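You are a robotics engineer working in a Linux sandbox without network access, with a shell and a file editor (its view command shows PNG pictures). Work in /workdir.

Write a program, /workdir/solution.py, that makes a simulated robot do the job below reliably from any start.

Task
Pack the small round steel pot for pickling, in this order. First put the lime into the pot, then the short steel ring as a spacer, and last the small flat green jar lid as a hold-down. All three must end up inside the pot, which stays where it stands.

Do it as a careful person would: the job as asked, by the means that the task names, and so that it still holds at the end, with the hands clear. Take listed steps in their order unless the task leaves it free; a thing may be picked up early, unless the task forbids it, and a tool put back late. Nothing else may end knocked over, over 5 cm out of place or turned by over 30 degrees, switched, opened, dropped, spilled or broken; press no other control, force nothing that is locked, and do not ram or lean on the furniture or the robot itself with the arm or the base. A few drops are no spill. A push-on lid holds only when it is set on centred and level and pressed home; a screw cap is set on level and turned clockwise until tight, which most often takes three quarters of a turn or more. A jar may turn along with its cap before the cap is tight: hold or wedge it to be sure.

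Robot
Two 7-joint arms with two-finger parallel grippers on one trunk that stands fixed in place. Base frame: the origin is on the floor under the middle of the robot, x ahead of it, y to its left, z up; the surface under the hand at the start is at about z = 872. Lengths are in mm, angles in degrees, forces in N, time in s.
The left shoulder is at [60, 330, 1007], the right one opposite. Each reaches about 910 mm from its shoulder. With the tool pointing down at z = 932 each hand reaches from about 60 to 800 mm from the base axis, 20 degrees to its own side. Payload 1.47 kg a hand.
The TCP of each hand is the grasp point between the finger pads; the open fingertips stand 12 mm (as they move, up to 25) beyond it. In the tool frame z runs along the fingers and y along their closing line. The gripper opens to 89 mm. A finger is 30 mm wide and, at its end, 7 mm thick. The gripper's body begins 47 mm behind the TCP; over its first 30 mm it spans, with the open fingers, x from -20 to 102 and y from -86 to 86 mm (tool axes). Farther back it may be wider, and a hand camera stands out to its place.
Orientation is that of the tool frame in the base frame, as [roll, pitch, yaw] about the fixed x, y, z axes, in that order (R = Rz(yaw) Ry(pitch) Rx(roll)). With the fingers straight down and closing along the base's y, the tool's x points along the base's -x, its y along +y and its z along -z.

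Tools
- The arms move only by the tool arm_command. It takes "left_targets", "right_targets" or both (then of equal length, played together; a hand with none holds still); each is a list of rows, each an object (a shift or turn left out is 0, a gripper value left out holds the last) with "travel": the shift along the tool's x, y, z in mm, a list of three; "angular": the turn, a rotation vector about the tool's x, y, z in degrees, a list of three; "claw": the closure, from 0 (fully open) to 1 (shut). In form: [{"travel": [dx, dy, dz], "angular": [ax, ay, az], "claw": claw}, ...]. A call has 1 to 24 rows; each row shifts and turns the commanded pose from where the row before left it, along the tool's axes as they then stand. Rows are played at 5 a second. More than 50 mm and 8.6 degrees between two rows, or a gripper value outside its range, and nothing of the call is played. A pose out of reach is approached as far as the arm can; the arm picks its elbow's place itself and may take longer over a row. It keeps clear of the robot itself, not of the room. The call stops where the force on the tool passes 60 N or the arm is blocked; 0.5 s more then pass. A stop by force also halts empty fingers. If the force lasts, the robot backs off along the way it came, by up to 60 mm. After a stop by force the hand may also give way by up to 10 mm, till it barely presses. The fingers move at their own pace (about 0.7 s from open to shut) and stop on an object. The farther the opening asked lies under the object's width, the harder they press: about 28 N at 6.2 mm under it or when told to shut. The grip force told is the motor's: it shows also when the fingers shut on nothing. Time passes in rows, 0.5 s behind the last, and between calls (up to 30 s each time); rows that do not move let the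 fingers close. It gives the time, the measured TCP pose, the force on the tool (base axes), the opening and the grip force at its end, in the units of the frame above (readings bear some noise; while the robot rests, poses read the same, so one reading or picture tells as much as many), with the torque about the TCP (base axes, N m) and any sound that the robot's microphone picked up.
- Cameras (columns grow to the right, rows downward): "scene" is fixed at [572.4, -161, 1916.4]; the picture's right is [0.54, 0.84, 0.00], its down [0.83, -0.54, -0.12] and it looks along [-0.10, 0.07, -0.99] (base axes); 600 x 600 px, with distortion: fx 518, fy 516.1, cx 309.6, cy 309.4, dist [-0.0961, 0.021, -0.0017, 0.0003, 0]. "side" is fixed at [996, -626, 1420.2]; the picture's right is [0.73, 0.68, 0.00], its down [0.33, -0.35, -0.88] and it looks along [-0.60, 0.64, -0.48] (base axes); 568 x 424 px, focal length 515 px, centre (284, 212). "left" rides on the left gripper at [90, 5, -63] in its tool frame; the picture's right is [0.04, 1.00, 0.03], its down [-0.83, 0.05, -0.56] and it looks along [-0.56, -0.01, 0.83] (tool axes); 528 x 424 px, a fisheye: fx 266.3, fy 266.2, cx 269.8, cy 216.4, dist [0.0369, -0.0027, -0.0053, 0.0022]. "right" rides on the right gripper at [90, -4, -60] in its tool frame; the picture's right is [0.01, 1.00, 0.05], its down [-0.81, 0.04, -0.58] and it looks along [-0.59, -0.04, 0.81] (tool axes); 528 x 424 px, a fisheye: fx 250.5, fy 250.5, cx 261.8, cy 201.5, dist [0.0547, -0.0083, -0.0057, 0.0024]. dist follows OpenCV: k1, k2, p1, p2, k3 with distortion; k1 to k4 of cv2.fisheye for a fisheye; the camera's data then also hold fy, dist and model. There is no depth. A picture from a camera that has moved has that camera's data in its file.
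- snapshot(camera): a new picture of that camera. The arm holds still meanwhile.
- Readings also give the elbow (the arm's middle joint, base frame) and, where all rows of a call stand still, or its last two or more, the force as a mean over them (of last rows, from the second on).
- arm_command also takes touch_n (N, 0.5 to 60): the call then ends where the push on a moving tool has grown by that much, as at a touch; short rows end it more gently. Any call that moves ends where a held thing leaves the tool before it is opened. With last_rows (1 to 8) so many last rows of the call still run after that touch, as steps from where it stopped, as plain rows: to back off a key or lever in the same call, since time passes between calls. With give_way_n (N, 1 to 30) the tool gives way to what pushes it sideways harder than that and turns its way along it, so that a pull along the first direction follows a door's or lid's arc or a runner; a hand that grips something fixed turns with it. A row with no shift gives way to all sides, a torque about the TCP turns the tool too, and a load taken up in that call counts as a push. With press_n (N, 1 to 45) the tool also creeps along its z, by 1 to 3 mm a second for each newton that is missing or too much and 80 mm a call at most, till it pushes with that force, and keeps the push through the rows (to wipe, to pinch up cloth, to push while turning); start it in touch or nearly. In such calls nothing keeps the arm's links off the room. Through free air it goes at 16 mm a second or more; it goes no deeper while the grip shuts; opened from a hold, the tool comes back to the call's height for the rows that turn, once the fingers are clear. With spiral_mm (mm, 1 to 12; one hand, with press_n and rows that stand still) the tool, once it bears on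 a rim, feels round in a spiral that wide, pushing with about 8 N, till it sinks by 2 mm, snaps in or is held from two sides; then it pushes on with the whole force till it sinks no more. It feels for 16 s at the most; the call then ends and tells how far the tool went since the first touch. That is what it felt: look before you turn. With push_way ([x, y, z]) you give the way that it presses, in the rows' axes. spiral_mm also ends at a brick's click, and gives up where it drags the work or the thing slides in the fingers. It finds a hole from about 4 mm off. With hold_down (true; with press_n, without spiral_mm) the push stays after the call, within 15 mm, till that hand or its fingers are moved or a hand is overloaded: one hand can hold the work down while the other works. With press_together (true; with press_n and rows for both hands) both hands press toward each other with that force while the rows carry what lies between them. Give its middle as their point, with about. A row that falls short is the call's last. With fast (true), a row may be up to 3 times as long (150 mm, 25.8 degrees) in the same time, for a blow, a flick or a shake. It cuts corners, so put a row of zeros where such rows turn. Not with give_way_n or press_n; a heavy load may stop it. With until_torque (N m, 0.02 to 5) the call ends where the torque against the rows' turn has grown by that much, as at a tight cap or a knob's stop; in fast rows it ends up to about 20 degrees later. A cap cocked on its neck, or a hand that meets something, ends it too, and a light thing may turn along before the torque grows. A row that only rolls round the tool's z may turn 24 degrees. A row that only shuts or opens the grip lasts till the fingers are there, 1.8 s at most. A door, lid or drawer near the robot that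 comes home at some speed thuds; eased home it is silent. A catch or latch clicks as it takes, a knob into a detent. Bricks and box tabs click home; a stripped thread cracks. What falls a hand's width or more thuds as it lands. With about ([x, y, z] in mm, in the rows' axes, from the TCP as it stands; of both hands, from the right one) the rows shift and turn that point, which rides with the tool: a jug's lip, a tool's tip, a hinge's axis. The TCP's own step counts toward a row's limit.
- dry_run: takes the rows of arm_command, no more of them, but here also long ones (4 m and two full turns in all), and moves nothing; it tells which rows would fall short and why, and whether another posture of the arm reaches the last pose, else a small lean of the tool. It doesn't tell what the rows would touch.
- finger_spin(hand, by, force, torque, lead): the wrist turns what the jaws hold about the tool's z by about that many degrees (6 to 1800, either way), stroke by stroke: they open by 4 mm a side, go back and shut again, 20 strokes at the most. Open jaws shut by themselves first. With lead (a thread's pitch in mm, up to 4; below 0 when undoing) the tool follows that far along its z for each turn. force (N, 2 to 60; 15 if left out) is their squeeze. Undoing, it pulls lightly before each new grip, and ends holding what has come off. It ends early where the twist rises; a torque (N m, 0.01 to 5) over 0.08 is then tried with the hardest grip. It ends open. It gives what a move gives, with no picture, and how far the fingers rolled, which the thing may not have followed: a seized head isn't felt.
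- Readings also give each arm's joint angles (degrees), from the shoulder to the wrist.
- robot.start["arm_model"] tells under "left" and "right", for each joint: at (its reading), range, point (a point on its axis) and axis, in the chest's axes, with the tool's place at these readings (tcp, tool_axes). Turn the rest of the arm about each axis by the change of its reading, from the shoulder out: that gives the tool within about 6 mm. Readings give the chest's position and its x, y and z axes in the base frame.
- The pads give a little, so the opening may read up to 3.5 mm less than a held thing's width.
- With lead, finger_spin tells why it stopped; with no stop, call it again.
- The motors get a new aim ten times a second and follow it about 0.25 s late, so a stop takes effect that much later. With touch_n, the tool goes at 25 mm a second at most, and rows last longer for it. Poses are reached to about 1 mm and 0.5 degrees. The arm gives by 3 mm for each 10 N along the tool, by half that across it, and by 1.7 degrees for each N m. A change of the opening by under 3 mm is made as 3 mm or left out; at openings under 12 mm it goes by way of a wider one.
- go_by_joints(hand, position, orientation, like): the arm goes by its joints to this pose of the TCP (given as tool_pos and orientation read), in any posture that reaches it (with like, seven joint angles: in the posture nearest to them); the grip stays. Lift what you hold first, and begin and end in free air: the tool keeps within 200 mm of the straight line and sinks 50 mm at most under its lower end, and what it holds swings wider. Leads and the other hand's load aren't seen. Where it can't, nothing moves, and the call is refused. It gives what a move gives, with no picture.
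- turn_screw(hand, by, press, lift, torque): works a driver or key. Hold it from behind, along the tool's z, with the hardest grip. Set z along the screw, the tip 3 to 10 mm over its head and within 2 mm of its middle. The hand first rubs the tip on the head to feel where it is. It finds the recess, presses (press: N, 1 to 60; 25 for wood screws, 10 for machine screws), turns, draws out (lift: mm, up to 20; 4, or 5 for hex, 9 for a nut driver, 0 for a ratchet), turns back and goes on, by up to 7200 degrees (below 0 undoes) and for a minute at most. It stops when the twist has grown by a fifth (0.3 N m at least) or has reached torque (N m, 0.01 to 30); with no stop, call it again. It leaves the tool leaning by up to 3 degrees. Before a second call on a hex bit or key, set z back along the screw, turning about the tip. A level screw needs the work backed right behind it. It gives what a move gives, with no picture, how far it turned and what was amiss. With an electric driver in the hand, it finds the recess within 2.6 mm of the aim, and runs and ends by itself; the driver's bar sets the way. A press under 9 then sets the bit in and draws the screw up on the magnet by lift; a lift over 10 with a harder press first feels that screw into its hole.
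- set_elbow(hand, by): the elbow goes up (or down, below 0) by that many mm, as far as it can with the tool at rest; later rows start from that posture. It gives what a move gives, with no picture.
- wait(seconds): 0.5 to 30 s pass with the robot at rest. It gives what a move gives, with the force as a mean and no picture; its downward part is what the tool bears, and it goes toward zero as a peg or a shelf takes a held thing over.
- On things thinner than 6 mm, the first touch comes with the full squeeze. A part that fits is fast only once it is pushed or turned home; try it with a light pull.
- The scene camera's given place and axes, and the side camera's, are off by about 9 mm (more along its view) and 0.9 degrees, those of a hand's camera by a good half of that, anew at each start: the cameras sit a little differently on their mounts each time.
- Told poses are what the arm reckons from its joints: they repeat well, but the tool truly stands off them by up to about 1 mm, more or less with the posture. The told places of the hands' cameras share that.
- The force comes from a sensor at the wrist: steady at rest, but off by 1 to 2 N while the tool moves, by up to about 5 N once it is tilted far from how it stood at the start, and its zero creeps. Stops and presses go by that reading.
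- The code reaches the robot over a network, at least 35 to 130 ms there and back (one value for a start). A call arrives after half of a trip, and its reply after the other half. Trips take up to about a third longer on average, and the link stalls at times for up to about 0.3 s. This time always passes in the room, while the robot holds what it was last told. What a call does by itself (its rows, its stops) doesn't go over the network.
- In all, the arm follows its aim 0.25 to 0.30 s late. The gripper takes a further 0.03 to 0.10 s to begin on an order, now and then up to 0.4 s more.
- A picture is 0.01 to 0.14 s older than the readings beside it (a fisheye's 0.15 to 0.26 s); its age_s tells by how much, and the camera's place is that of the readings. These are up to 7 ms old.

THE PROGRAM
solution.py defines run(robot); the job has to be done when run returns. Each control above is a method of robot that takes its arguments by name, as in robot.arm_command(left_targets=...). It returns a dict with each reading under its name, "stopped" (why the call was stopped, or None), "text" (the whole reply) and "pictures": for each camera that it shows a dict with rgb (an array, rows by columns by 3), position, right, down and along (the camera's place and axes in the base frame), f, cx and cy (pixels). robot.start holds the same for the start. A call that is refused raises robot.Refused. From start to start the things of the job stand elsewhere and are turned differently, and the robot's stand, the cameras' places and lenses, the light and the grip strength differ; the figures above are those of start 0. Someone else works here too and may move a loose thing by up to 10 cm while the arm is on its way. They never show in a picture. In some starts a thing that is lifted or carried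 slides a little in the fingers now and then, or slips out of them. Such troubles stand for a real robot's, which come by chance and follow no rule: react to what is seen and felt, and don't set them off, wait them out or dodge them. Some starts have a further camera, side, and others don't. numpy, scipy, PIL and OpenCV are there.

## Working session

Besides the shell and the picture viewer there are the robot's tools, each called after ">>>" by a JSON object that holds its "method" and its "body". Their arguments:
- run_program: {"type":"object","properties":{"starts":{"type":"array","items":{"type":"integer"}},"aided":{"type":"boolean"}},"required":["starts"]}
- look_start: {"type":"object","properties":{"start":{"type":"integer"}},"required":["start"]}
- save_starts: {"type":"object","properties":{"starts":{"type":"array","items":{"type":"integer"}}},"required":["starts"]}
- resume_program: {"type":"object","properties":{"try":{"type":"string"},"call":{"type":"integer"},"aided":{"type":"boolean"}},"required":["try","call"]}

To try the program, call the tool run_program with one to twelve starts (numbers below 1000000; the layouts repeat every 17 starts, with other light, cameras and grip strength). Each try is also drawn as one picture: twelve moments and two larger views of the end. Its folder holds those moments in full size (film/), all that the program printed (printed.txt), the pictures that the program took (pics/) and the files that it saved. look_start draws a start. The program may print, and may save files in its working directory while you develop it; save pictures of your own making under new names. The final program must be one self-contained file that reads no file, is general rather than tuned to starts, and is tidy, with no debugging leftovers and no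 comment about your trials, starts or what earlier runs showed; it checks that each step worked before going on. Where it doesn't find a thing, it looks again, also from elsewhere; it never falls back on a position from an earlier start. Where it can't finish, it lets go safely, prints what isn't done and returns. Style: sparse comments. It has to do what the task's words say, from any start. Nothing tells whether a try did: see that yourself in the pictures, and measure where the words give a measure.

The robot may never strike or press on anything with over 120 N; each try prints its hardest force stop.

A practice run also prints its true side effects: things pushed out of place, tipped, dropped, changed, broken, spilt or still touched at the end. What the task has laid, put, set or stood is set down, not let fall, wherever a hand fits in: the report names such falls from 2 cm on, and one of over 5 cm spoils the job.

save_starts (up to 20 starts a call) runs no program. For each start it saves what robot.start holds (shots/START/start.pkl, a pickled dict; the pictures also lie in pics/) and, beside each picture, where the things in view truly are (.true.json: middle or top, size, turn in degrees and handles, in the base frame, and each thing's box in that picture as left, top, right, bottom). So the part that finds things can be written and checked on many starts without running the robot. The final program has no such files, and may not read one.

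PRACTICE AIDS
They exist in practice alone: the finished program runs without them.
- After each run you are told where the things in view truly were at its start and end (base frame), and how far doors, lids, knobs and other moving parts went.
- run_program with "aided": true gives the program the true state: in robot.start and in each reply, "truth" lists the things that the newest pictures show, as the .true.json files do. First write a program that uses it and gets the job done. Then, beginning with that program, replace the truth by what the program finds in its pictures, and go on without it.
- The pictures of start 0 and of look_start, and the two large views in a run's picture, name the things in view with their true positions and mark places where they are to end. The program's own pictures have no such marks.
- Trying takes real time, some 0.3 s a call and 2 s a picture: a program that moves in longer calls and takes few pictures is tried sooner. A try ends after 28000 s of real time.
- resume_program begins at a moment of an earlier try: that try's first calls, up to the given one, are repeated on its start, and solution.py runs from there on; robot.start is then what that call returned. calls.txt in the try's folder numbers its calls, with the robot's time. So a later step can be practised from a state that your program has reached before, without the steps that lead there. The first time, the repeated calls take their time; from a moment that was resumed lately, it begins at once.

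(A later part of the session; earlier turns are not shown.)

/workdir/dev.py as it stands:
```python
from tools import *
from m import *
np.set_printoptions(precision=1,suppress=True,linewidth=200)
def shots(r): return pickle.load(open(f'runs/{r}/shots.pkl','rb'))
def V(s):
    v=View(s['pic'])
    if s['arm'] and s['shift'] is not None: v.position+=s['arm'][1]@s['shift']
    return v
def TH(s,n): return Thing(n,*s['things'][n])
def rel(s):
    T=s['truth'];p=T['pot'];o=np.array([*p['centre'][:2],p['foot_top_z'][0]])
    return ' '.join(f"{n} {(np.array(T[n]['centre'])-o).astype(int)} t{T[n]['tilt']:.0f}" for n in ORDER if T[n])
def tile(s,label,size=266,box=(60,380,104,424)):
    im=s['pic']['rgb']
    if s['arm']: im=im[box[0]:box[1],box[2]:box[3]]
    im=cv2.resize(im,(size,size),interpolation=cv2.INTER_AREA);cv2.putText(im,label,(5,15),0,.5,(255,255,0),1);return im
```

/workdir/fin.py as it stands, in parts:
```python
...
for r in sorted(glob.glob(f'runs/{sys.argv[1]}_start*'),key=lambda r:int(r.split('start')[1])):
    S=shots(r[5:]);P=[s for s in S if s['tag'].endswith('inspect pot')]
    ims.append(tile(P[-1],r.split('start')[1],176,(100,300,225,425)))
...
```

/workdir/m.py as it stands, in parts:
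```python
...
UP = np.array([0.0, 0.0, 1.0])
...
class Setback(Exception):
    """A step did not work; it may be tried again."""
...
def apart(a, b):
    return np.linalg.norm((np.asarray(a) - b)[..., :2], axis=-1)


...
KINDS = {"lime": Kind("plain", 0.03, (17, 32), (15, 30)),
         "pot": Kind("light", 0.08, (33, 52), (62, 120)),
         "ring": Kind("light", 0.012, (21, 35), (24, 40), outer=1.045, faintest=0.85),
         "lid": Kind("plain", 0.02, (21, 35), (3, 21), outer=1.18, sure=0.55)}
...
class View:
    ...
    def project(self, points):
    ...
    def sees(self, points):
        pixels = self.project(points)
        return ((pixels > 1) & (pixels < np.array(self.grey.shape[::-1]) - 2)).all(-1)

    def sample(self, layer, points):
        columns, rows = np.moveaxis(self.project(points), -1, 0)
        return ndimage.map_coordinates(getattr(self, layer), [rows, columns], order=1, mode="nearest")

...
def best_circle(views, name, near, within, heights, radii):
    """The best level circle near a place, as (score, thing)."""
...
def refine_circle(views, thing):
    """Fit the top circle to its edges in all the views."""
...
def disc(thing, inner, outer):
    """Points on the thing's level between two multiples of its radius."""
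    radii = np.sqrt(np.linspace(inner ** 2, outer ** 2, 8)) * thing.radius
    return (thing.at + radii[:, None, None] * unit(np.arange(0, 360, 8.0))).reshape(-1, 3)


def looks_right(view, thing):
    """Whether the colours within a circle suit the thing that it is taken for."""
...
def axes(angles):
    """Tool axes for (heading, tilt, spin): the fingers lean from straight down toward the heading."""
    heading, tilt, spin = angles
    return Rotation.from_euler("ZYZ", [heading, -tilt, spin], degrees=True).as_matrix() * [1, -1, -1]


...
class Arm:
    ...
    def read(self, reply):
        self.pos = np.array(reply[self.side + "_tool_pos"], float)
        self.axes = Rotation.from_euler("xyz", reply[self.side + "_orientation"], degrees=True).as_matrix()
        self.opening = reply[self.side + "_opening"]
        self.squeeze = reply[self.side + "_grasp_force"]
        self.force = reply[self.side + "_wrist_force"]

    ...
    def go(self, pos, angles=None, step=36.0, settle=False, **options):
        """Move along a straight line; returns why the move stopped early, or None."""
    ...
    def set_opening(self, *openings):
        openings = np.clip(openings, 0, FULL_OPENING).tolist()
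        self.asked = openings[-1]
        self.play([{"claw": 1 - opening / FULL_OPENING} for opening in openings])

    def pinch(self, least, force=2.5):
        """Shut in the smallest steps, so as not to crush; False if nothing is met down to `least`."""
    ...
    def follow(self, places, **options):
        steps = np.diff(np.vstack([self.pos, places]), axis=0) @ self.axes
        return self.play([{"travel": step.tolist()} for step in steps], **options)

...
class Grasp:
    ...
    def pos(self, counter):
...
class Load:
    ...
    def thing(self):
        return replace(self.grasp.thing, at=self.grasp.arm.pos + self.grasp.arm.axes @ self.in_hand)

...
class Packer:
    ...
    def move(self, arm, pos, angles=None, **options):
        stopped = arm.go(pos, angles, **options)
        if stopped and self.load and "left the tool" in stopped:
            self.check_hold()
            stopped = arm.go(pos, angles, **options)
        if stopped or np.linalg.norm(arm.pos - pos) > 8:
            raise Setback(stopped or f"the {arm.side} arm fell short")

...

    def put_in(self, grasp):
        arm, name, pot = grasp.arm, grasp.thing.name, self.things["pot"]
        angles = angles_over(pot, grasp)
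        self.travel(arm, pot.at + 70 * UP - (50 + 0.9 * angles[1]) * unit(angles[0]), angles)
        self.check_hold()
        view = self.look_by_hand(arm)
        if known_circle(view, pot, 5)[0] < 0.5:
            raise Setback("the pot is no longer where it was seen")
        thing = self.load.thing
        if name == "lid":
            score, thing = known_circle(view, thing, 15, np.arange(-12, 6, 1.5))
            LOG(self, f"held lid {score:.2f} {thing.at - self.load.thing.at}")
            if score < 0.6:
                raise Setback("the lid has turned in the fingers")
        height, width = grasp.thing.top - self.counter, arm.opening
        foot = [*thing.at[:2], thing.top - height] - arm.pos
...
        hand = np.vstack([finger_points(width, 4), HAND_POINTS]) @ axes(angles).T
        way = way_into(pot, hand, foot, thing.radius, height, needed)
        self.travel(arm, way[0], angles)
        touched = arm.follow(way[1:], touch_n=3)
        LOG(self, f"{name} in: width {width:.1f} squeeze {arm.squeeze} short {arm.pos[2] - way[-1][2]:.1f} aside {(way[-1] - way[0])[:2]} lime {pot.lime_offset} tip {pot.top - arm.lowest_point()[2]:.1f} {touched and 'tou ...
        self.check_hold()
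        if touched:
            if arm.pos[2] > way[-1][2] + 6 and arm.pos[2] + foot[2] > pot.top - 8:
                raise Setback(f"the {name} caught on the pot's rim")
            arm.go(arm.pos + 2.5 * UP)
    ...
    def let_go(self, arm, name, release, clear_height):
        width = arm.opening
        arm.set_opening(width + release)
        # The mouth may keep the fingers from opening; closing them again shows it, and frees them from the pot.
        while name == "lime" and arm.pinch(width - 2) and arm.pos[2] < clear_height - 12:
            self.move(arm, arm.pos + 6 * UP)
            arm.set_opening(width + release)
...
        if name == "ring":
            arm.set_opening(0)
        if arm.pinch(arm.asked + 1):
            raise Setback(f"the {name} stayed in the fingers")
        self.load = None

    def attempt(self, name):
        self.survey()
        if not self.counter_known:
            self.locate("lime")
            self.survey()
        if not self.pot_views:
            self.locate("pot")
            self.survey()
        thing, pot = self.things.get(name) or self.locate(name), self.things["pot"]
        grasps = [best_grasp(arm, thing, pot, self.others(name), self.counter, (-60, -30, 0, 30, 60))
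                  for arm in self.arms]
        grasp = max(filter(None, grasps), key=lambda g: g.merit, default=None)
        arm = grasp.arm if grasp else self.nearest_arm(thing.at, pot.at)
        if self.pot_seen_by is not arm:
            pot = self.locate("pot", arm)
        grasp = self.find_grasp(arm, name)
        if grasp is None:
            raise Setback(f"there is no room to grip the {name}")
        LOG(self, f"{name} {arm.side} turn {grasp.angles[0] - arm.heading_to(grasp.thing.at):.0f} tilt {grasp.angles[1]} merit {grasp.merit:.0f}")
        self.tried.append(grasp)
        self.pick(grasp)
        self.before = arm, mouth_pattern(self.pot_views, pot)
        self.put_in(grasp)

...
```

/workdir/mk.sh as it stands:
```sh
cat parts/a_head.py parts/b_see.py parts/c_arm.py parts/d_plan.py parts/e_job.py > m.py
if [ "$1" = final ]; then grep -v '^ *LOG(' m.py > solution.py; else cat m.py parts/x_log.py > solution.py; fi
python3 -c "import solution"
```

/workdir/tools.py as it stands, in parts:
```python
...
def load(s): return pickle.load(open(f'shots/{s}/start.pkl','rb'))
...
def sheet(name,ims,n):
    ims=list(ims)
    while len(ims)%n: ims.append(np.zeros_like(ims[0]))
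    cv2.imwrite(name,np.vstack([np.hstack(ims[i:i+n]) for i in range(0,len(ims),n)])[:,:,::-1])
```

>>> {"method": "resume_program", "body": {"try": "034_start136", "call": 74, "aided": true}}

```text
start 136: the program ran to its end; ended at 148 s after 16 calls; force stops 0; side effects: the hand isn't clear of biscuit ring; picture: runs/035_start136/film.png
truly, at the start (base frame, mm): lime middle [363.0, -244.0, 892.0], turned -124.0 degrees; steel grease pot middle [614.0, -190.0, 914.0], turned -153.0 degrees; biscuit ring middle [698.0, 124.0, 887.0], turned 166.0 degrees; jar lid middle [782.0, -72.0, 878.0], turned 75.0 degrees; soap pump middle [431.0, 401.0, 1029.0], slid to -0.0 (shut 0.0, open 15.0); hand soap dispenser middle [420.0, 404.0, 937.0], turned 92.0 degrees
truly, at the end (base frame, mm): lime middle [626.0, -186.0, 896.0], turned -178.0 degrees; steel grease pot middle [612.0, -185.0, 914.0], turned -144.0 degrees; biscuit ring middle [617.0, -185.0, 905.0], turned -162.0 degrees; jar lid middle [782.0, -72.0, 878.0], turned 75.0 degrees; soap pump middle [431.0, 401.0, 1029.0], slid to -0.0 (shut 0.0, open 15.0); disposal button middle [853.0, -391.0, 881.0], slid to -0.0 (shut 0.0, open 5.0); hand soap dispenser middle [420.0, 404.0, 937.0], turned 92.0 degrees; mug middle [485.0, -459.0, 701.0], turned 59.0 degrees; waffle maker plug middle [353.0, 642.0, 953.0], turned 93.0 degrees; sink stopper middle [662.0, -515.0, 668.0], turned 66.0 degrees
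truly, parts that move: soap pump slides from 0 (shut) to 15 (open) mm: -0 at the start, -0 to -0 on the way, -0 at the end; disposal button slides from 0 (shut) to 5 (open) mm: -0 at the start, -0 to -0 on the way, -0 at the end; salad spinner crank turns from 0 (shut) to 360 (open) degrees: 0 at the start, 0 to 0 on the way, 0 at the end; salad spinner basket turns from 0 (shut) to 360 (open) degrees: -0 at the start, -0 to -0 on the way, -0 at the end; waffle maker lid turns from 0 (shut) to 100 (open) degrees: -0 at the start, -0 to -0 on the way, -0 at the end
start [ 603.7 -181.5  944.7] [ 22.3 -15.5 -26.7] 1 [612.0, -190.0, 914.0] [-0.4, 0.2, 2.9] 15.9
up [ 603.2 -181.1  968.7] [ 19.8 -13.9 -29.7] 10 [613.0, -190.0, 914.0] [-0.7, 0.8, -0.3] 15.9
regrip [ 603.6 -181.4  969.2] [ 17.4  -4.6 -64.2] 41 [616.0, -186.0, 914.0] [0.7, -0.1, 1.1] 21.2
stopped in row 15 (right hand): the force on the tool changed by as much as was asked; the commanded pose now lies on the row's line, as far along as the tool got
press [ 603.2 -181.3  945.5] [ 14.8  -3.7 -40.5] 39 [612.0, -185.0, 914.0] [0.1, 0.2, 0.6] 21.5
up [ 603.1 -181.5  965.4] [ 13.9  -2.5 -60.4] 40 [612.0, -185.0, 914.0] [0.0, 0.3, 0.3] 21.5
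None
side [ 618.5 -195.9  965.4] [ -1.5  11.9 -60.4] 40 [612.0, -185.0, 914.0] [-0.1, 1.2, 0.5] 21.2
back [ 611.3 -189.4  965.6] [  5.7   4.4 -60.6] 40 [612.0, -185.0, 914.0] [0.0, 0.3, 0.0] 21.5
shake [ 611.3 -189.5  965.5] [  5.7   4.5 -60.5] 40 [612.0, -185.0, 914.0] [0.1, 0.4, 0.3] 21.5
```

```bash
cd /workdir && cp v/e_job_033.py parts/e_job.py && python3 - <<'E'
p='parts/e_job.py';s=open(p).read()
a=s.index("    def put_in(self, grasp):");b=s.index("    def attempt(self, name):")
old=s[a:b]
new=old.replace("""    def put_in(self, grasp):
""","""    def lower_into_pot(self, grasp):
        \"\"\"Bring the load down as far as the hand fits; returns the height at which the hand is clear again.\"\"\"
""")
new=new[:new.index("        arm.set_opening(width + release)")]
new=new.replace("""        needed, release = {"lime": (2.6, 3.5), "ring": (5, 7), "lid": (10, 10)}[name]
""","").replace("thing.radius, height, needed)",'thing.radius, height, {"lime": 2.6, "ring": 5, "lid": 10}[name])')
new+='''        return way[0][2]

    def put_in(self, grasp):
        arm, name = grasp.arm, grasp.thing.name
        for aside in (0, 9, 13):
            clear_height = self.lower_into_pot(grasp)
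            opening = arm.opening + {"lime": 3.5, "ring": 7, "lid": 10}[name]
            arm.set_opening(opening)
            # The mouth may keep the fingers from opening; closing them again shows it, and frees them from the pot.
            while name == "lime" and arm.pinch(opening - 5.5) and arm.pos[2] < clear_height - 12:
                self.move(arm, arm.pos + 6 * UP)
                arm.set_opening(opening)
            if name == "ring" and aside:  # it clings to the inner pad: take it under the rim, which strips it off
                arm.go(arm.pos + aside * grasp.side * arm.axes[:, 1], step=3, touch_n=3)
            self.move(arm, np.array([*arm.pos[:2], clear_height]), step=7)
            if name == "ring":
                arm.set_opening(0)
            if not arm.pinch(arm.asked + 1):
                self.load = None
                return
        raise Setback(f"the {name} stayed in the fingers")

'''
open(p,'w').write(s[:a]+new+s[b:])
E
sh mk.sh; cat > parts/x_exp.py <<'E'

def run(robot):
    np.set_printoptions(precision=1, suppress=True)
    arm=Arm(robot,'right')
    def show(tag):
        T={t['name']:t for t in robot.snapshot(camera='right')['truth']};t=T['biscuit ring']
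        print(tag,arm.pos,np.array(t['centre'])-arm.pos,t['tilt'],T['steel grease pot']['centre'],T['steel grease pot']['tilt'],arm.force,arm.opening)
    def line(v,n,**k): return arm.follow(np.linspace(arm.pos,arm.pos+v,n+1)[1:],**k)
    line(-60*UP,20,touch_n=3);arm.set_opening(arm.opening+7);show('open')
    line(9*arm.axes[:,1],3,touch_n=3);show('side');line(30*UP,4);show('half');line(30*UP,4);show('up')
E
cat m.py parts/x_exp.py > solution.py
```

```text
(no output)
```

>>> {"method": "resume_program", "body": {"try": "034_start136", "call": 76, "aided": true}}

```text
start 136: the program ran to its end; ended at 146 s after 9 calls; force stops 0; side effects: none; picture: runs/036_start136/film.png
truly, at the start (base frame, mm): lime middle [363.0, -244.0, 892.0], turned -124.0 degrees; steel grease pot middle [614.0, -190.0, 914.0], turned -153.0 degrees; biscuit ring middle [698.0, 124.0, 887.0], turned 166.0 degrees; jar lid middle [782.0, -72.0, 878.0], turned 75.0 degrees; soap pump middle [431.0, 401.0, 1029.0], slid to -0.0 (shut 0.0, open 15.0); hand soap dispenser middle [420.0, 404.0, 937.0], turned 92.0 degrees
truly, at the end (base frame, mm): lime middle [626.0, -196.0, 896.0], turned 174.0 degrees; steel grease pot middle [614.0, -190.0, 914.0], turned -154.0 degrees; biscuit ring middle [629.0, -198.0, 918.0], turned 178.0 degrees; jar lid middle [782.0, -72.0, 878.0], turned 75.0 degrees; soap pump middle [431.0, 401.0, 1029.0], slid to -0.0 (shut 0.0, open 15.0); disposal button middle [853.0, -391.0, 881.0], slid to -0.0 (shut 0.0, open 5.0); hand soap dispenser middle [420.0, 404.0, 937.0], turned 92.0 degrees; waffle maker plug middle [353.0, 642.0, 953.0], turned 93.0 degrees; mug middle [485.0, -459.0, 701.0], turned 59.0 degrees
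truly, parts that move: soap pump slides from 0 (shut) to 15 (open) mm: -0 at the start, -0 to -0 on the way, -0 at the end; disposal button slides from 0 (shut) to 5 (open) mm: -0 at the start, -0 to -0 on the way, -0 at the end
open [ 604.2 -179.9  945.7] [ 22.8 -16.1 -25.7] 1 [613.0, -189.0, 914.0] 0 [0.1, 0.2, 0.3] 15.9
side [ 610.4 -186.4  945.6] [ 18.6 -11.6 -27.6] 6 [614.0, -190.0, 914.0] 0 [0.0, 0.4, 0.4] 15.9
half [ 610.  -186.2  975.5] [ 19.  -11.8 -57.5] 6 [614.0, -190.0, 914.0] 0 [0.3, 0.6, 0.2] 15.9
up [ 610.1 -186.6 1005.3] [ 18.9 -11.4 -87.3] 6 [614.0, -190.0, 914.0] 0 [0.0, 0.4, -0.1] 15.9
```

```bash
cd /workdir && cat > parts/x_drop.py <<'E'

_move=Packer.move;DROPPED=set()
def move(self,arm,pos,angles=None,**k):
    if self.load and angles is not None and self.load.thing.name not in DROPPED:
        n=self.load.thing.name;DROPPED.add(n);f=np.random.default_rng(int(abs(arm.pos[0]*100))).uniform(.1,1)
        arm.go(arm.pos+f*(pos-arm.pos),arm.angles+f*(np.array(angles)-arm.angles),step=24)
        a=arm.asked;print('drop',n,round(apart(self.load.thing.at,self.things['pot'].at)));arm.set_opening(arm.opening+8);arm.set_opening(a)
    _move(self,arm,pos,angles,**k)
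Packer.move=move
E
cat m.py parts/x_log.py parts/x_drop.py > solution.py
```

```text
(no output)
```

>>> {"method": "run_program", "body": {"starts": [153,155,159,163,166,168], "aided": true}}

```text
start 153: the program ran to its end; ended at 382 s after 227 calls; force stops 0; side effects: disposal button was changed; disposal button was pressed out of turn; picture: runs/037_start153/film.png
truly, at the start (base frame, mm): lime middle [365.0, -243.0, 892.0], turned -124.0 degrees; steel grease pot middle [614.0, -190.0, 914.0], turned -153.0 degrees; biscuit ring middle [698.0, 124.0, 887.0], turned 166.0 degrees; jar lid middle [782.0, -72.0, 878.0], turned 75.0 degrees; soap pump middle [431.0, 401.0, 1029.0], slid to -0.0 (shut 0.0, open 15.0); hand soap dispenser middle [420.0, 404.0, 937.0], turned 92.0 degrees
truly, at the end (base frame, mm): lime middle [615.0, -182.0, 899.0], turned 130.0 degrees; steel grease pot middle [614.0, -190.0, 914.0], turned -153.0 degrees; biscuit ring middle [400.0, -48.0, 899.0], turned 1.0 degrees; jar lid middle [782.0, -72.0, 878.0], turned 75.0 degrees; soap pump middle [431.0, 401.0, 1029.0], slid to -0.0 (shut 0.0, open 15.0); hand soap dispenser middle [420.0, 404.0, 937.0], turned 92.0 degrees; waffle maker plug middle [353.0, 642.0, 953.0], turned 93.0 degrees; waffle maker cord middle [429.0, 622.0, 884.0]; waffle maker lid middle [616.0, 550.0, 959.0], turned to -0.0 degrees (shut 0.0, open 100.0)
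truly, parts that move: soap pump slides from 0 (shut) to 15 (open) mm: -0 at the start, -0 to -0 on the way, -0 at the end; waffle maker lid turns from 0 (shut) to 100 (open) degrees: -0 at the start, -0 to -0 on the way, -0 at the end; disposal button slides from 0 (shut) to 5 (open) mm: -0 at the start, -0 to 3.7 on the way, -0 at the end; salad spinner crank turns from 0 (shut) to 360 (open) degrees: 0 at the start, 0 to 0 on the way, 0 at the end; salad spinner basket turns from 0 (shut) to 360 (open) degrees: -0 at the start, -0 to -0 on the way, -0 at the end; kitchen tap spout turns from -75 (shut) to 12 (open) degrees: 0 at the start, 0 to 0 on the way, 0 at the end; tap temperature dial turns from 0 (shut) to 80 (open) degrees: 0 at the start, 0 to 0 on the way, 0 at the end; tap lever turns from 0 (shut) to 48 (open) degrees: -0 at the start, -0 to -0 on the way, -0 at the end
drop lime 74
Setback: the lime slipped out
drop ring 131
Setback: the ring slipped out
Setback: the ring was not found
Setback: stopped in row 10 (right hand): the force on the tool changed by as much as was asked; the commanded pose now lies on the row's line, as far along as the tool got
Setback: the ring was not found
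Setback: the ring was not found
Setback: the ring was not found
Not in the pot: ring, lid

start 155: the program ran to its end; ended at 315 s after 174 calls; force stops 0; side effects: none; picture: runs/037_start155/film.png
truly, at the start (base frame, mm): lime middle [790.0, 84.0, 1005.0], turned -147.0 degrees; steel grease pot middle [595.0, 110.0, 1030.0], turned -92.0 degrees; biscuit ring middle [478.0, 224.0, 999.0], turned 112.0 degrees; jar lid middle [914.0, 148.0, 989.0], turned 78.0 degrees
truly, at the end (base frame, mm): lime middle [582.0, 121.0, 1012.0], turned -89.0 degrees; steel grease pot middle [592.0, 111.0, 1030.0], turned -90.0 degrees; biscuit ring middle [583.0, 119.0, 1026.0], turned -100.0 degrees; jar lid middle [592.0, 92.0, 1045.0], turned 59.0 degrees
truly, parts that move: soap pump slides from 0 (shut) to 17 (open) mm: -0 at the start, -0 to -0 on the way, -0 at the end; dishwasher program dial turns from 0 (shut) to 240 (open) degrees: 0 at the start, 0 to 0 on the way, 0 at the end; disposal button slides from 0 (shut) to 5 (open) mm: -0 at the start, -0 to -0 on the way, -0 at the end; salad spinner crank turns from 0 (shut) to 360 (open) degrees: -0 at the start, -0 to -0 on the way, -0 at the end
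drop lime 27
Setback: the lime slipped out
drop ring 109
Setback: the ring slipped out
drop lid 281
Setback: the lid slipped out

start 159: the program ran to its end; ended at 495 s after 283 calls; force stops 0; side effects: none; picture: runs/037_start159/film.png
truly, at the start (base frame, mm): lime middle [465.0, -259.0, 885.0], turned 99.0 degrees; steel grease pot middle [612.0, -39.0, 907.0], turned 73.0 degrees; biscuit ring middle [286.0, 153.0, 879.0], turned 66.0 degrees; jar lid middle [728.0, -54.0, 870.0], turned 77.0 degrees; soap pump middle [419.0, 405.0, 1020.0], slid to -0.0 (shut 0.0, open 15.0); hand soap dispenser middle [409.0, 409.0, 929.0], turned 89.0 degrees
truly, at the end (base frame, mm): lime middle [605.0, -47.0, 890.0], turned 169.0 degrees; steel grease pot middle [613.0, -37.0, 907.0], turned 74.0 degrees; biscuit ring middle [610.0, -44.0, 907.0], turned 33.0 degrees; jar lid middle [527.0, -132.0, 870.0], turned -153.0 degrees; soap pump middle [419.0, 405.0, 1020.0], slid to -0.0 (shut 0.0, open 15.0); hand soap dispenser middle [409.0, 409.0, 929.0], turned 89.0 degrees; waffle maker plug middle [327.0, 664.0, 945.0], turned 93.0 degrees; waffle maker lid middle [588.0, 573.0, 951.0], turned to -0.0 degrees (shut 0.0, open 100.0); waffle maker cord middle [403.0, 644.0, 877.0]
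truly, parts that move: soap pump slides from 0 (shut) to 15 (open) mm: -0 at the start, -0 to -0 on the way, -0 at the end; waffle maker lid turns from 0 (shut) to 100 (open) degrees: -0 at the start, -0 to -0 on the way, -0 at the end; disposal button slides from 0 (shut) to 5 (open) mm: -0 at the start, -0 to -0 on the way, -0 at the end; salad spinner crank turns from 0 (shut) to 360 (open) degrees: -0 at the start, -0 to -0 on the way, -0 at the end; salad spinner basket turns from 0 (shut) to 360 (open) degrees: -0 at the start, -0 to -0 on the way, -0 at the end
drop lime 128
Setback: the lime slipped out
drop ring 105
Setback: the ring slipped out
Setback: the lid is no longer where it was seen
drop lid 35
Setback: the lid slipped out
Setback: the lid was not found
Setback: the lid was not found
Setback: the lid was not found
Setback: the lid was not found
Not in the pot: lid

start 163: the program ran to its end; ended at 256 s after 147 calls; force stops 0; side effects: none; picture: runs/037_start163/film.png
truly, at the start (base frame, mm): lime middle [316.0, -171.0, 880.0], turned 120.0 degrees; steel grease pot middle [571.0, -58.0, 902.0], turned 21.0 degrees; biscuit ring middle [398.0, 167.0, 875.0], turned -138.0 degrees; jar lid middle [739.0, 4.0, 866.0], turned 89.0 degrees
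truly, at the end (base frame, mm): steel grease pot middle [571.0, -58.0, 902.0], turned 21.0 degrees; biscuit ring middle [398.0, 167.0, 875.0], turned -138.0 degrees; jar lid middle [739.0, 4.0, 866.0], turned 89.0 degrees; soap pump middle [445.0, 514.0, 1016.0], slid to -0.0 (shut 0.0, open 15.0); hand soap dispenser middle [435.0, 510.0, 924.0], turned 130.0 degrees; waffle maker plug middle [333.0, 728.0, 941.0], turned 92.0 degrees
truly, parts that move: soap pump slides from 0 (shut) to 15 (open) mm: -0 at the start, -0 to -0 on the way, -0 at the end; disposal button slides from 0 (shut) to 5 (open) mm: -0 at the start, -0 to -0 on the way, -0 at the end
drop lime 196
Setback: the lime slipped out
Setback: the lime was not found
Setback: the lime was not found
Setback: the lime was not found
Setback: the lime was not found
Setback: the lime was not found
Not in the pot: lime, ring, lid

start 166: the program ran to its end; ended at 261 s after 151 calls; force stops 0; side effects: lime on the floor; picture: runs/037_start166/film.png
truly, at the start (base frame, mm): lime middle [295.0, 23.0, 906.0], turned -123.0 degrees; steel grease pot middle [593.0, -21.0, 928.0], turned 75.0 degrees; biscuit ring middle [646.0, 145.0, 900.0], turned 41.0 degrees; jar lid middle [747.0, -61.0, 891.0], turned 83.0 degrees; soap pump middle [408.0, 491.0, 1045.0], slid to -0.0 (shut 0.0, open 15.0); hand soap dispenser middle [400.0, 484.0, 951.0], turned 149.0 degrees
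truly, at the end (base frame, mm): steel grease pot middle [593.0, -21.0, 928.0], turned 75.0 degrees; biscuit ring middle [646.0, 145.0, 900.0], turned 41.0 degrees; jar lid middle [747.0, -61.0, 891.0], turned 83.0 degrees; soap pump middle [408.0, 491.0, 1045.0], slid to -0.0 (shut 0.0, open 15.0); hand soap dispenser middle [400.0, 484.0, 951.0], turned 149.0 degrees; waffle maker plug middle [343.0, 694.0, 968.0], turned 91.0 degrees
truly, parts that move: soap pump slides from 0 (shut) to 15 (open) mm: -0 at the start, -0 to -0 on the way, -0 at the end; waffle maker lid turns from 0 (shut) to 100 (open) degrees: -0 at the start, -0 to -0 on the way, -0 at the end; disposal button slides from 0 (shut) to 5 (open) mm: -0 at the start, -0 to -0 on the way, -0 at the end; salad spinner crank turns from 0 (shut) to 360 (open) degrees: -0 at the start, -0 to -0 on the way, -0 at the end; dishwasher program dial turns from 0 (shut) to 240 (open) degrees: 0 at the start, 0 to 0 on the way, 0 at the end
drop lime 191
Setback: the lime slipped out
Setback: the lime was not found
Setback: the lime was not found
Setback: the lime was not found
Setback: the lime was not found
Setback: the lime was not found
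Not in the pot: lime, ring, lid

start 168: the program ran to its end; ended at 266 s after 154 calls; force stops 0; side effects: none; picture: runs/037_start168/film.png
truly, at the start (base frame, mm): lime middle [352.0, -48.0, 879.0], turned 49.0 degrees; steel grease pot middle [589.0, -40.0, 901.0], turned -140.0 degrees; biscuit ring middle [701.0, 102.0, 873.0], turned -70.0 degrees; jar lid middle [788.0, 6.0, 864.0], turned 99.0 degrees; soap pump middle [475.0, 421.0, 1015.0], slid to -0.0 (shut 0.0, open 15.0); hand soap dispenser middle [466.0, 427.0, 923.0], turned 75.0 degrees
truly, at the end (base frame, mm): lime middle [585.0, -56.0, 885.0], turned 145.0 degrees; steel grease pot middle [588.0, -39.0, 901.0], turned -140.0 degrees; biscuit ring middle [589.0, -27.0, 929.0], turned -38.0 degrees; jar lid middle [711.0, -1.0, 864.0], turned 86.0 degrees; soap pump middle [475.0, 421.0, 1015.0], slid to -0.0 (shut 0.0, open 15.0); hand soap dispenser middle [466.0, 427.0, 923.0], turned 75.0 degrees; waffle maker plug middle [377.0, 724.0, 940.0], turned 92.0 degrees
truly, parts that move: soap pump slides from 0 (shut) to 15 (open) mm: -0 at the start, -0 to -0 on the way, -0 at the end; disposal button slides from 0 (shut) to 5 (open) mm: -0 at the start, -0 to -0 on the way, -0 at the end; kitchen tap spout turns from -75 (shut) to 12 (open) degrees: 0 at the start, 0 to 0 on the way, 0 at the end; tap lever turns from 0 (shut) to 48 (open) degrees: -0 at the start, -0 to -0 on the way, -0 at the end; tap temperature dial turns from 0 (shut) to 80 (open) degrees: 0 at the start, 0 to 0 on the way, 0 at the end; dishwasher program dial turns from 0 (shut) to 240 (open) degrees: 0 at the start, 0 to 0 on the way, 0 at the end; dishwasher power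 button slides from 0 (shut) to 2 (open) mm: -0 at the start, -0 to -0 on the way, -0 at the end; salad spinner crank turns from 0 (shut) to 360 (open) degrees: -0 at the start, -0 to -0 on the way, -0 at the end
drop lime 160
Setback: the lime slipped out
drop ring 31
Setback: the ring slipped out
drop lid 139
Setback: the lid slipped out
```

```bash
cd /workdir && grep -H changed runs/037_start1{68,59,55}/log.txt | cut -c15-; python3 - <<'E'
from dev import *
ims=[]
def crop(s,p,h=60,l=''):
    x,y=V(s).project(np.array(p,float)).astype(int);im=np.pad(s['pic']['rgb'],((h,h),(h,h),(0,0)))[y:y+2*h,x:x+2*h]
    im=cv2.resize(im,(220,220));cv2.putText(im,l,(5,15),0,.5,(255,255,0),1);return im
for r,n in (('159','lid'),('153','ring')):
    S=shots('037_start'+r);t=S[-1]['truth'][n];print(t)
    I=[i for i,s in enumerate(S) if s['truth'][n]==t and V(s).sees(np.array(t['centre']))];print([(i,S[i]['cam'][:2]) for i in I[:12]])
    ims+=[crop(S[i],t['centre'],45,f'{r} {i}') for i in I[:8:2]]
S=shots('037_start163');print([s['truth']['lime']['centre'] for s in S if s['truth']['lime']][-1])
S=shots('037_start168');ims+=[tile(S[i],f'168 {i}',220) for i in [i for i,s in enumerate(S) if s['tag'].endswith('inspect pot')][-3::2]];print(rel(S[-1]))
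S=shots('037_start153');i=[i for i,s in enumerate(S) if s['tag']=='1 hover'][-1];print(S[i]['things'],S[i]['counter']);ims+=[tile(S[j],f'153 {j}',220) for j in (i-1,i)]
sheet('v/a.png',ims,6)
E
```

```text
168/log.txt:34 changed 0.55
168/log.txt:43 changed 0.12
159/log.txt:34 changed 0.01
159/log.txt:46 changed 0.48
159/log.txt:61 changed 0.01
155/log.txt:20 changed 0.00
155/log.txt:29 changed 0.45
155/log.txt:36 changed 0.01
155/log.txt:45 changed 0.63
{'name': 'jar lid', 'centre': [527.0, -132.0, 870.0], 'size': [60.0, 60.0, 10.0], 'yaw': -153.0, 'tilt': 180, 'foot_top_z': [865.0, 876.0]}
[(59, 'ri'), (60, 'ri'), (61, 'sc'), (62, 'ri'), (63, 'ri'), (64, 'sc'), (65, 'si'), (66, 'le'), (67, 'ri'), (68, 'ri'), (69, 'sc'), (70, 'ri')]
{'name': 'biscuit ring', 'centre': [400.0, -48.0, 899.0], 'size': [57.0, 54.0, 29.0], 'yaw': 1.0, 'tilt': 90, 'foot_top_z': [861.0, 938.0]}
[(27, 'ri'), (28, 'ri'), (29, 'sc'), (32, 'sc'), (33, 'si'), (34, 'le'), (35, 'ri'), (36, 'ri'), (37, 'ri'), (38, 'ri'), (41, 'sc'), (42, 'ri')]
[175.0, -121.0, 67.0]
lime [ -3 -17  26] t178 ring [ 1 12 70] t66 lid [123  38   5] t0
{'pot': (array([ 612.9, -190.4,  954.8]), np.float64(39.48281886545237)), 'ring': (array([ 845.2, -389.8,  891.3]), np.float64(26.726483533936484)), 'lid': (array([784. , -70. , 883.1]), np.float64(31.86))} 871.0941243351606
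```

View /workdir/v/a.png

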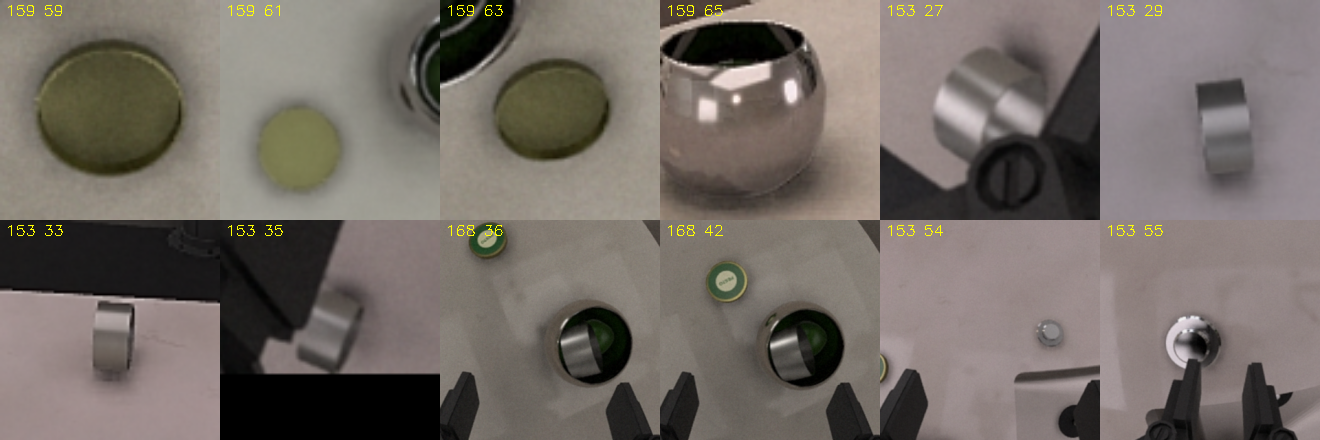

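```bash
cd /workdir && cat > t25.py <<'E'
from dev import *
import glob
from multiprocessing import Pool
def feats(vs,t):
    o=[]
    for v in vs:
        i=v.sample("light", disc(t, 0.1, 0.9)) - np.median(v.sample("light", disc(t, 1.7, 2.2)));o.append(np.percentile(i,[10,50,90]))
    return np.mean(o,0)
def one(r):
    S=shots(r);o=[];kind=KINDS['ring'];I=[i for i,s in enumerate(S) if s['tag']=='1 inspect ring'][1::2]
    for i in I:
        s=S[i];vs=[V(S[i-1]),V(s)];near=np.mean([x['arm'][0]+x['arm'][1]@[90-171,0,184] for x in S[i-1:i+1]],0)
        sc,t=best_circle(vs,'ring',near,45,s['counter']+np.arange(*kind.heights,3),np.arange(*kind.radii))
        if sc>.55:
            t=refine_circle(vs,t);o.append((r,i,np.r_[sc,t.top-s['counter'],t.radius,feats(vs,t),sum(looks_right(v,t) for v in vs)]))
    return o
if __name__=='__main__':
    R={r[14:-10]:r[5:-10] for r in sorted(glob.glob('runs/*/shots.pkl')) if r[5:8]>='017'};np.set_printoptions(precision=2)
    A=sum(Pool().map(one,R.values()),[]);X=np.array([a[2] for a in A]);print(len(X));ok=(X[:,0]>.9)&(X[:,1]>23)
    print(np.percentile(X[ok],[0,5,50,95,100],axis=0))
    for a,k in zip(A,ok):
        if not k: print(*a)
E
python3 t25.py
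```

```text
67
[[ 0.92 23.09 26.22 -1.23 -0.86 -0.75  1.  ]
 [ 0.97 26.19 26.33 -1.12 -0.82 -0.69  2.  ]
 [ 0.99 29.6  27.26 -0.87 -0.65 -0.5   2.  ]
 [ 1.   33.92 30.75 -0.76 -0.51 -0.38  2.  ]
 [ 1.   35.01 31.09 -0.72 -0.39 -0.26  2.  ]]
034_start136 29 [ 0.66 33.98 24.67 -0.23  0.1   0.27  1.  ]
033_start142 17 [ 0.9  29.11 26.68 -1.   -0.83 -0.51  2.  ]
037_start153 54 [ 0.74 16.63 26.73 -0.48 -0.29 -0.11  2.  ]
037_start153 60 [ 0.68 15.14 27.42 -0.5  -0.31 -0.1   2.  ]
```

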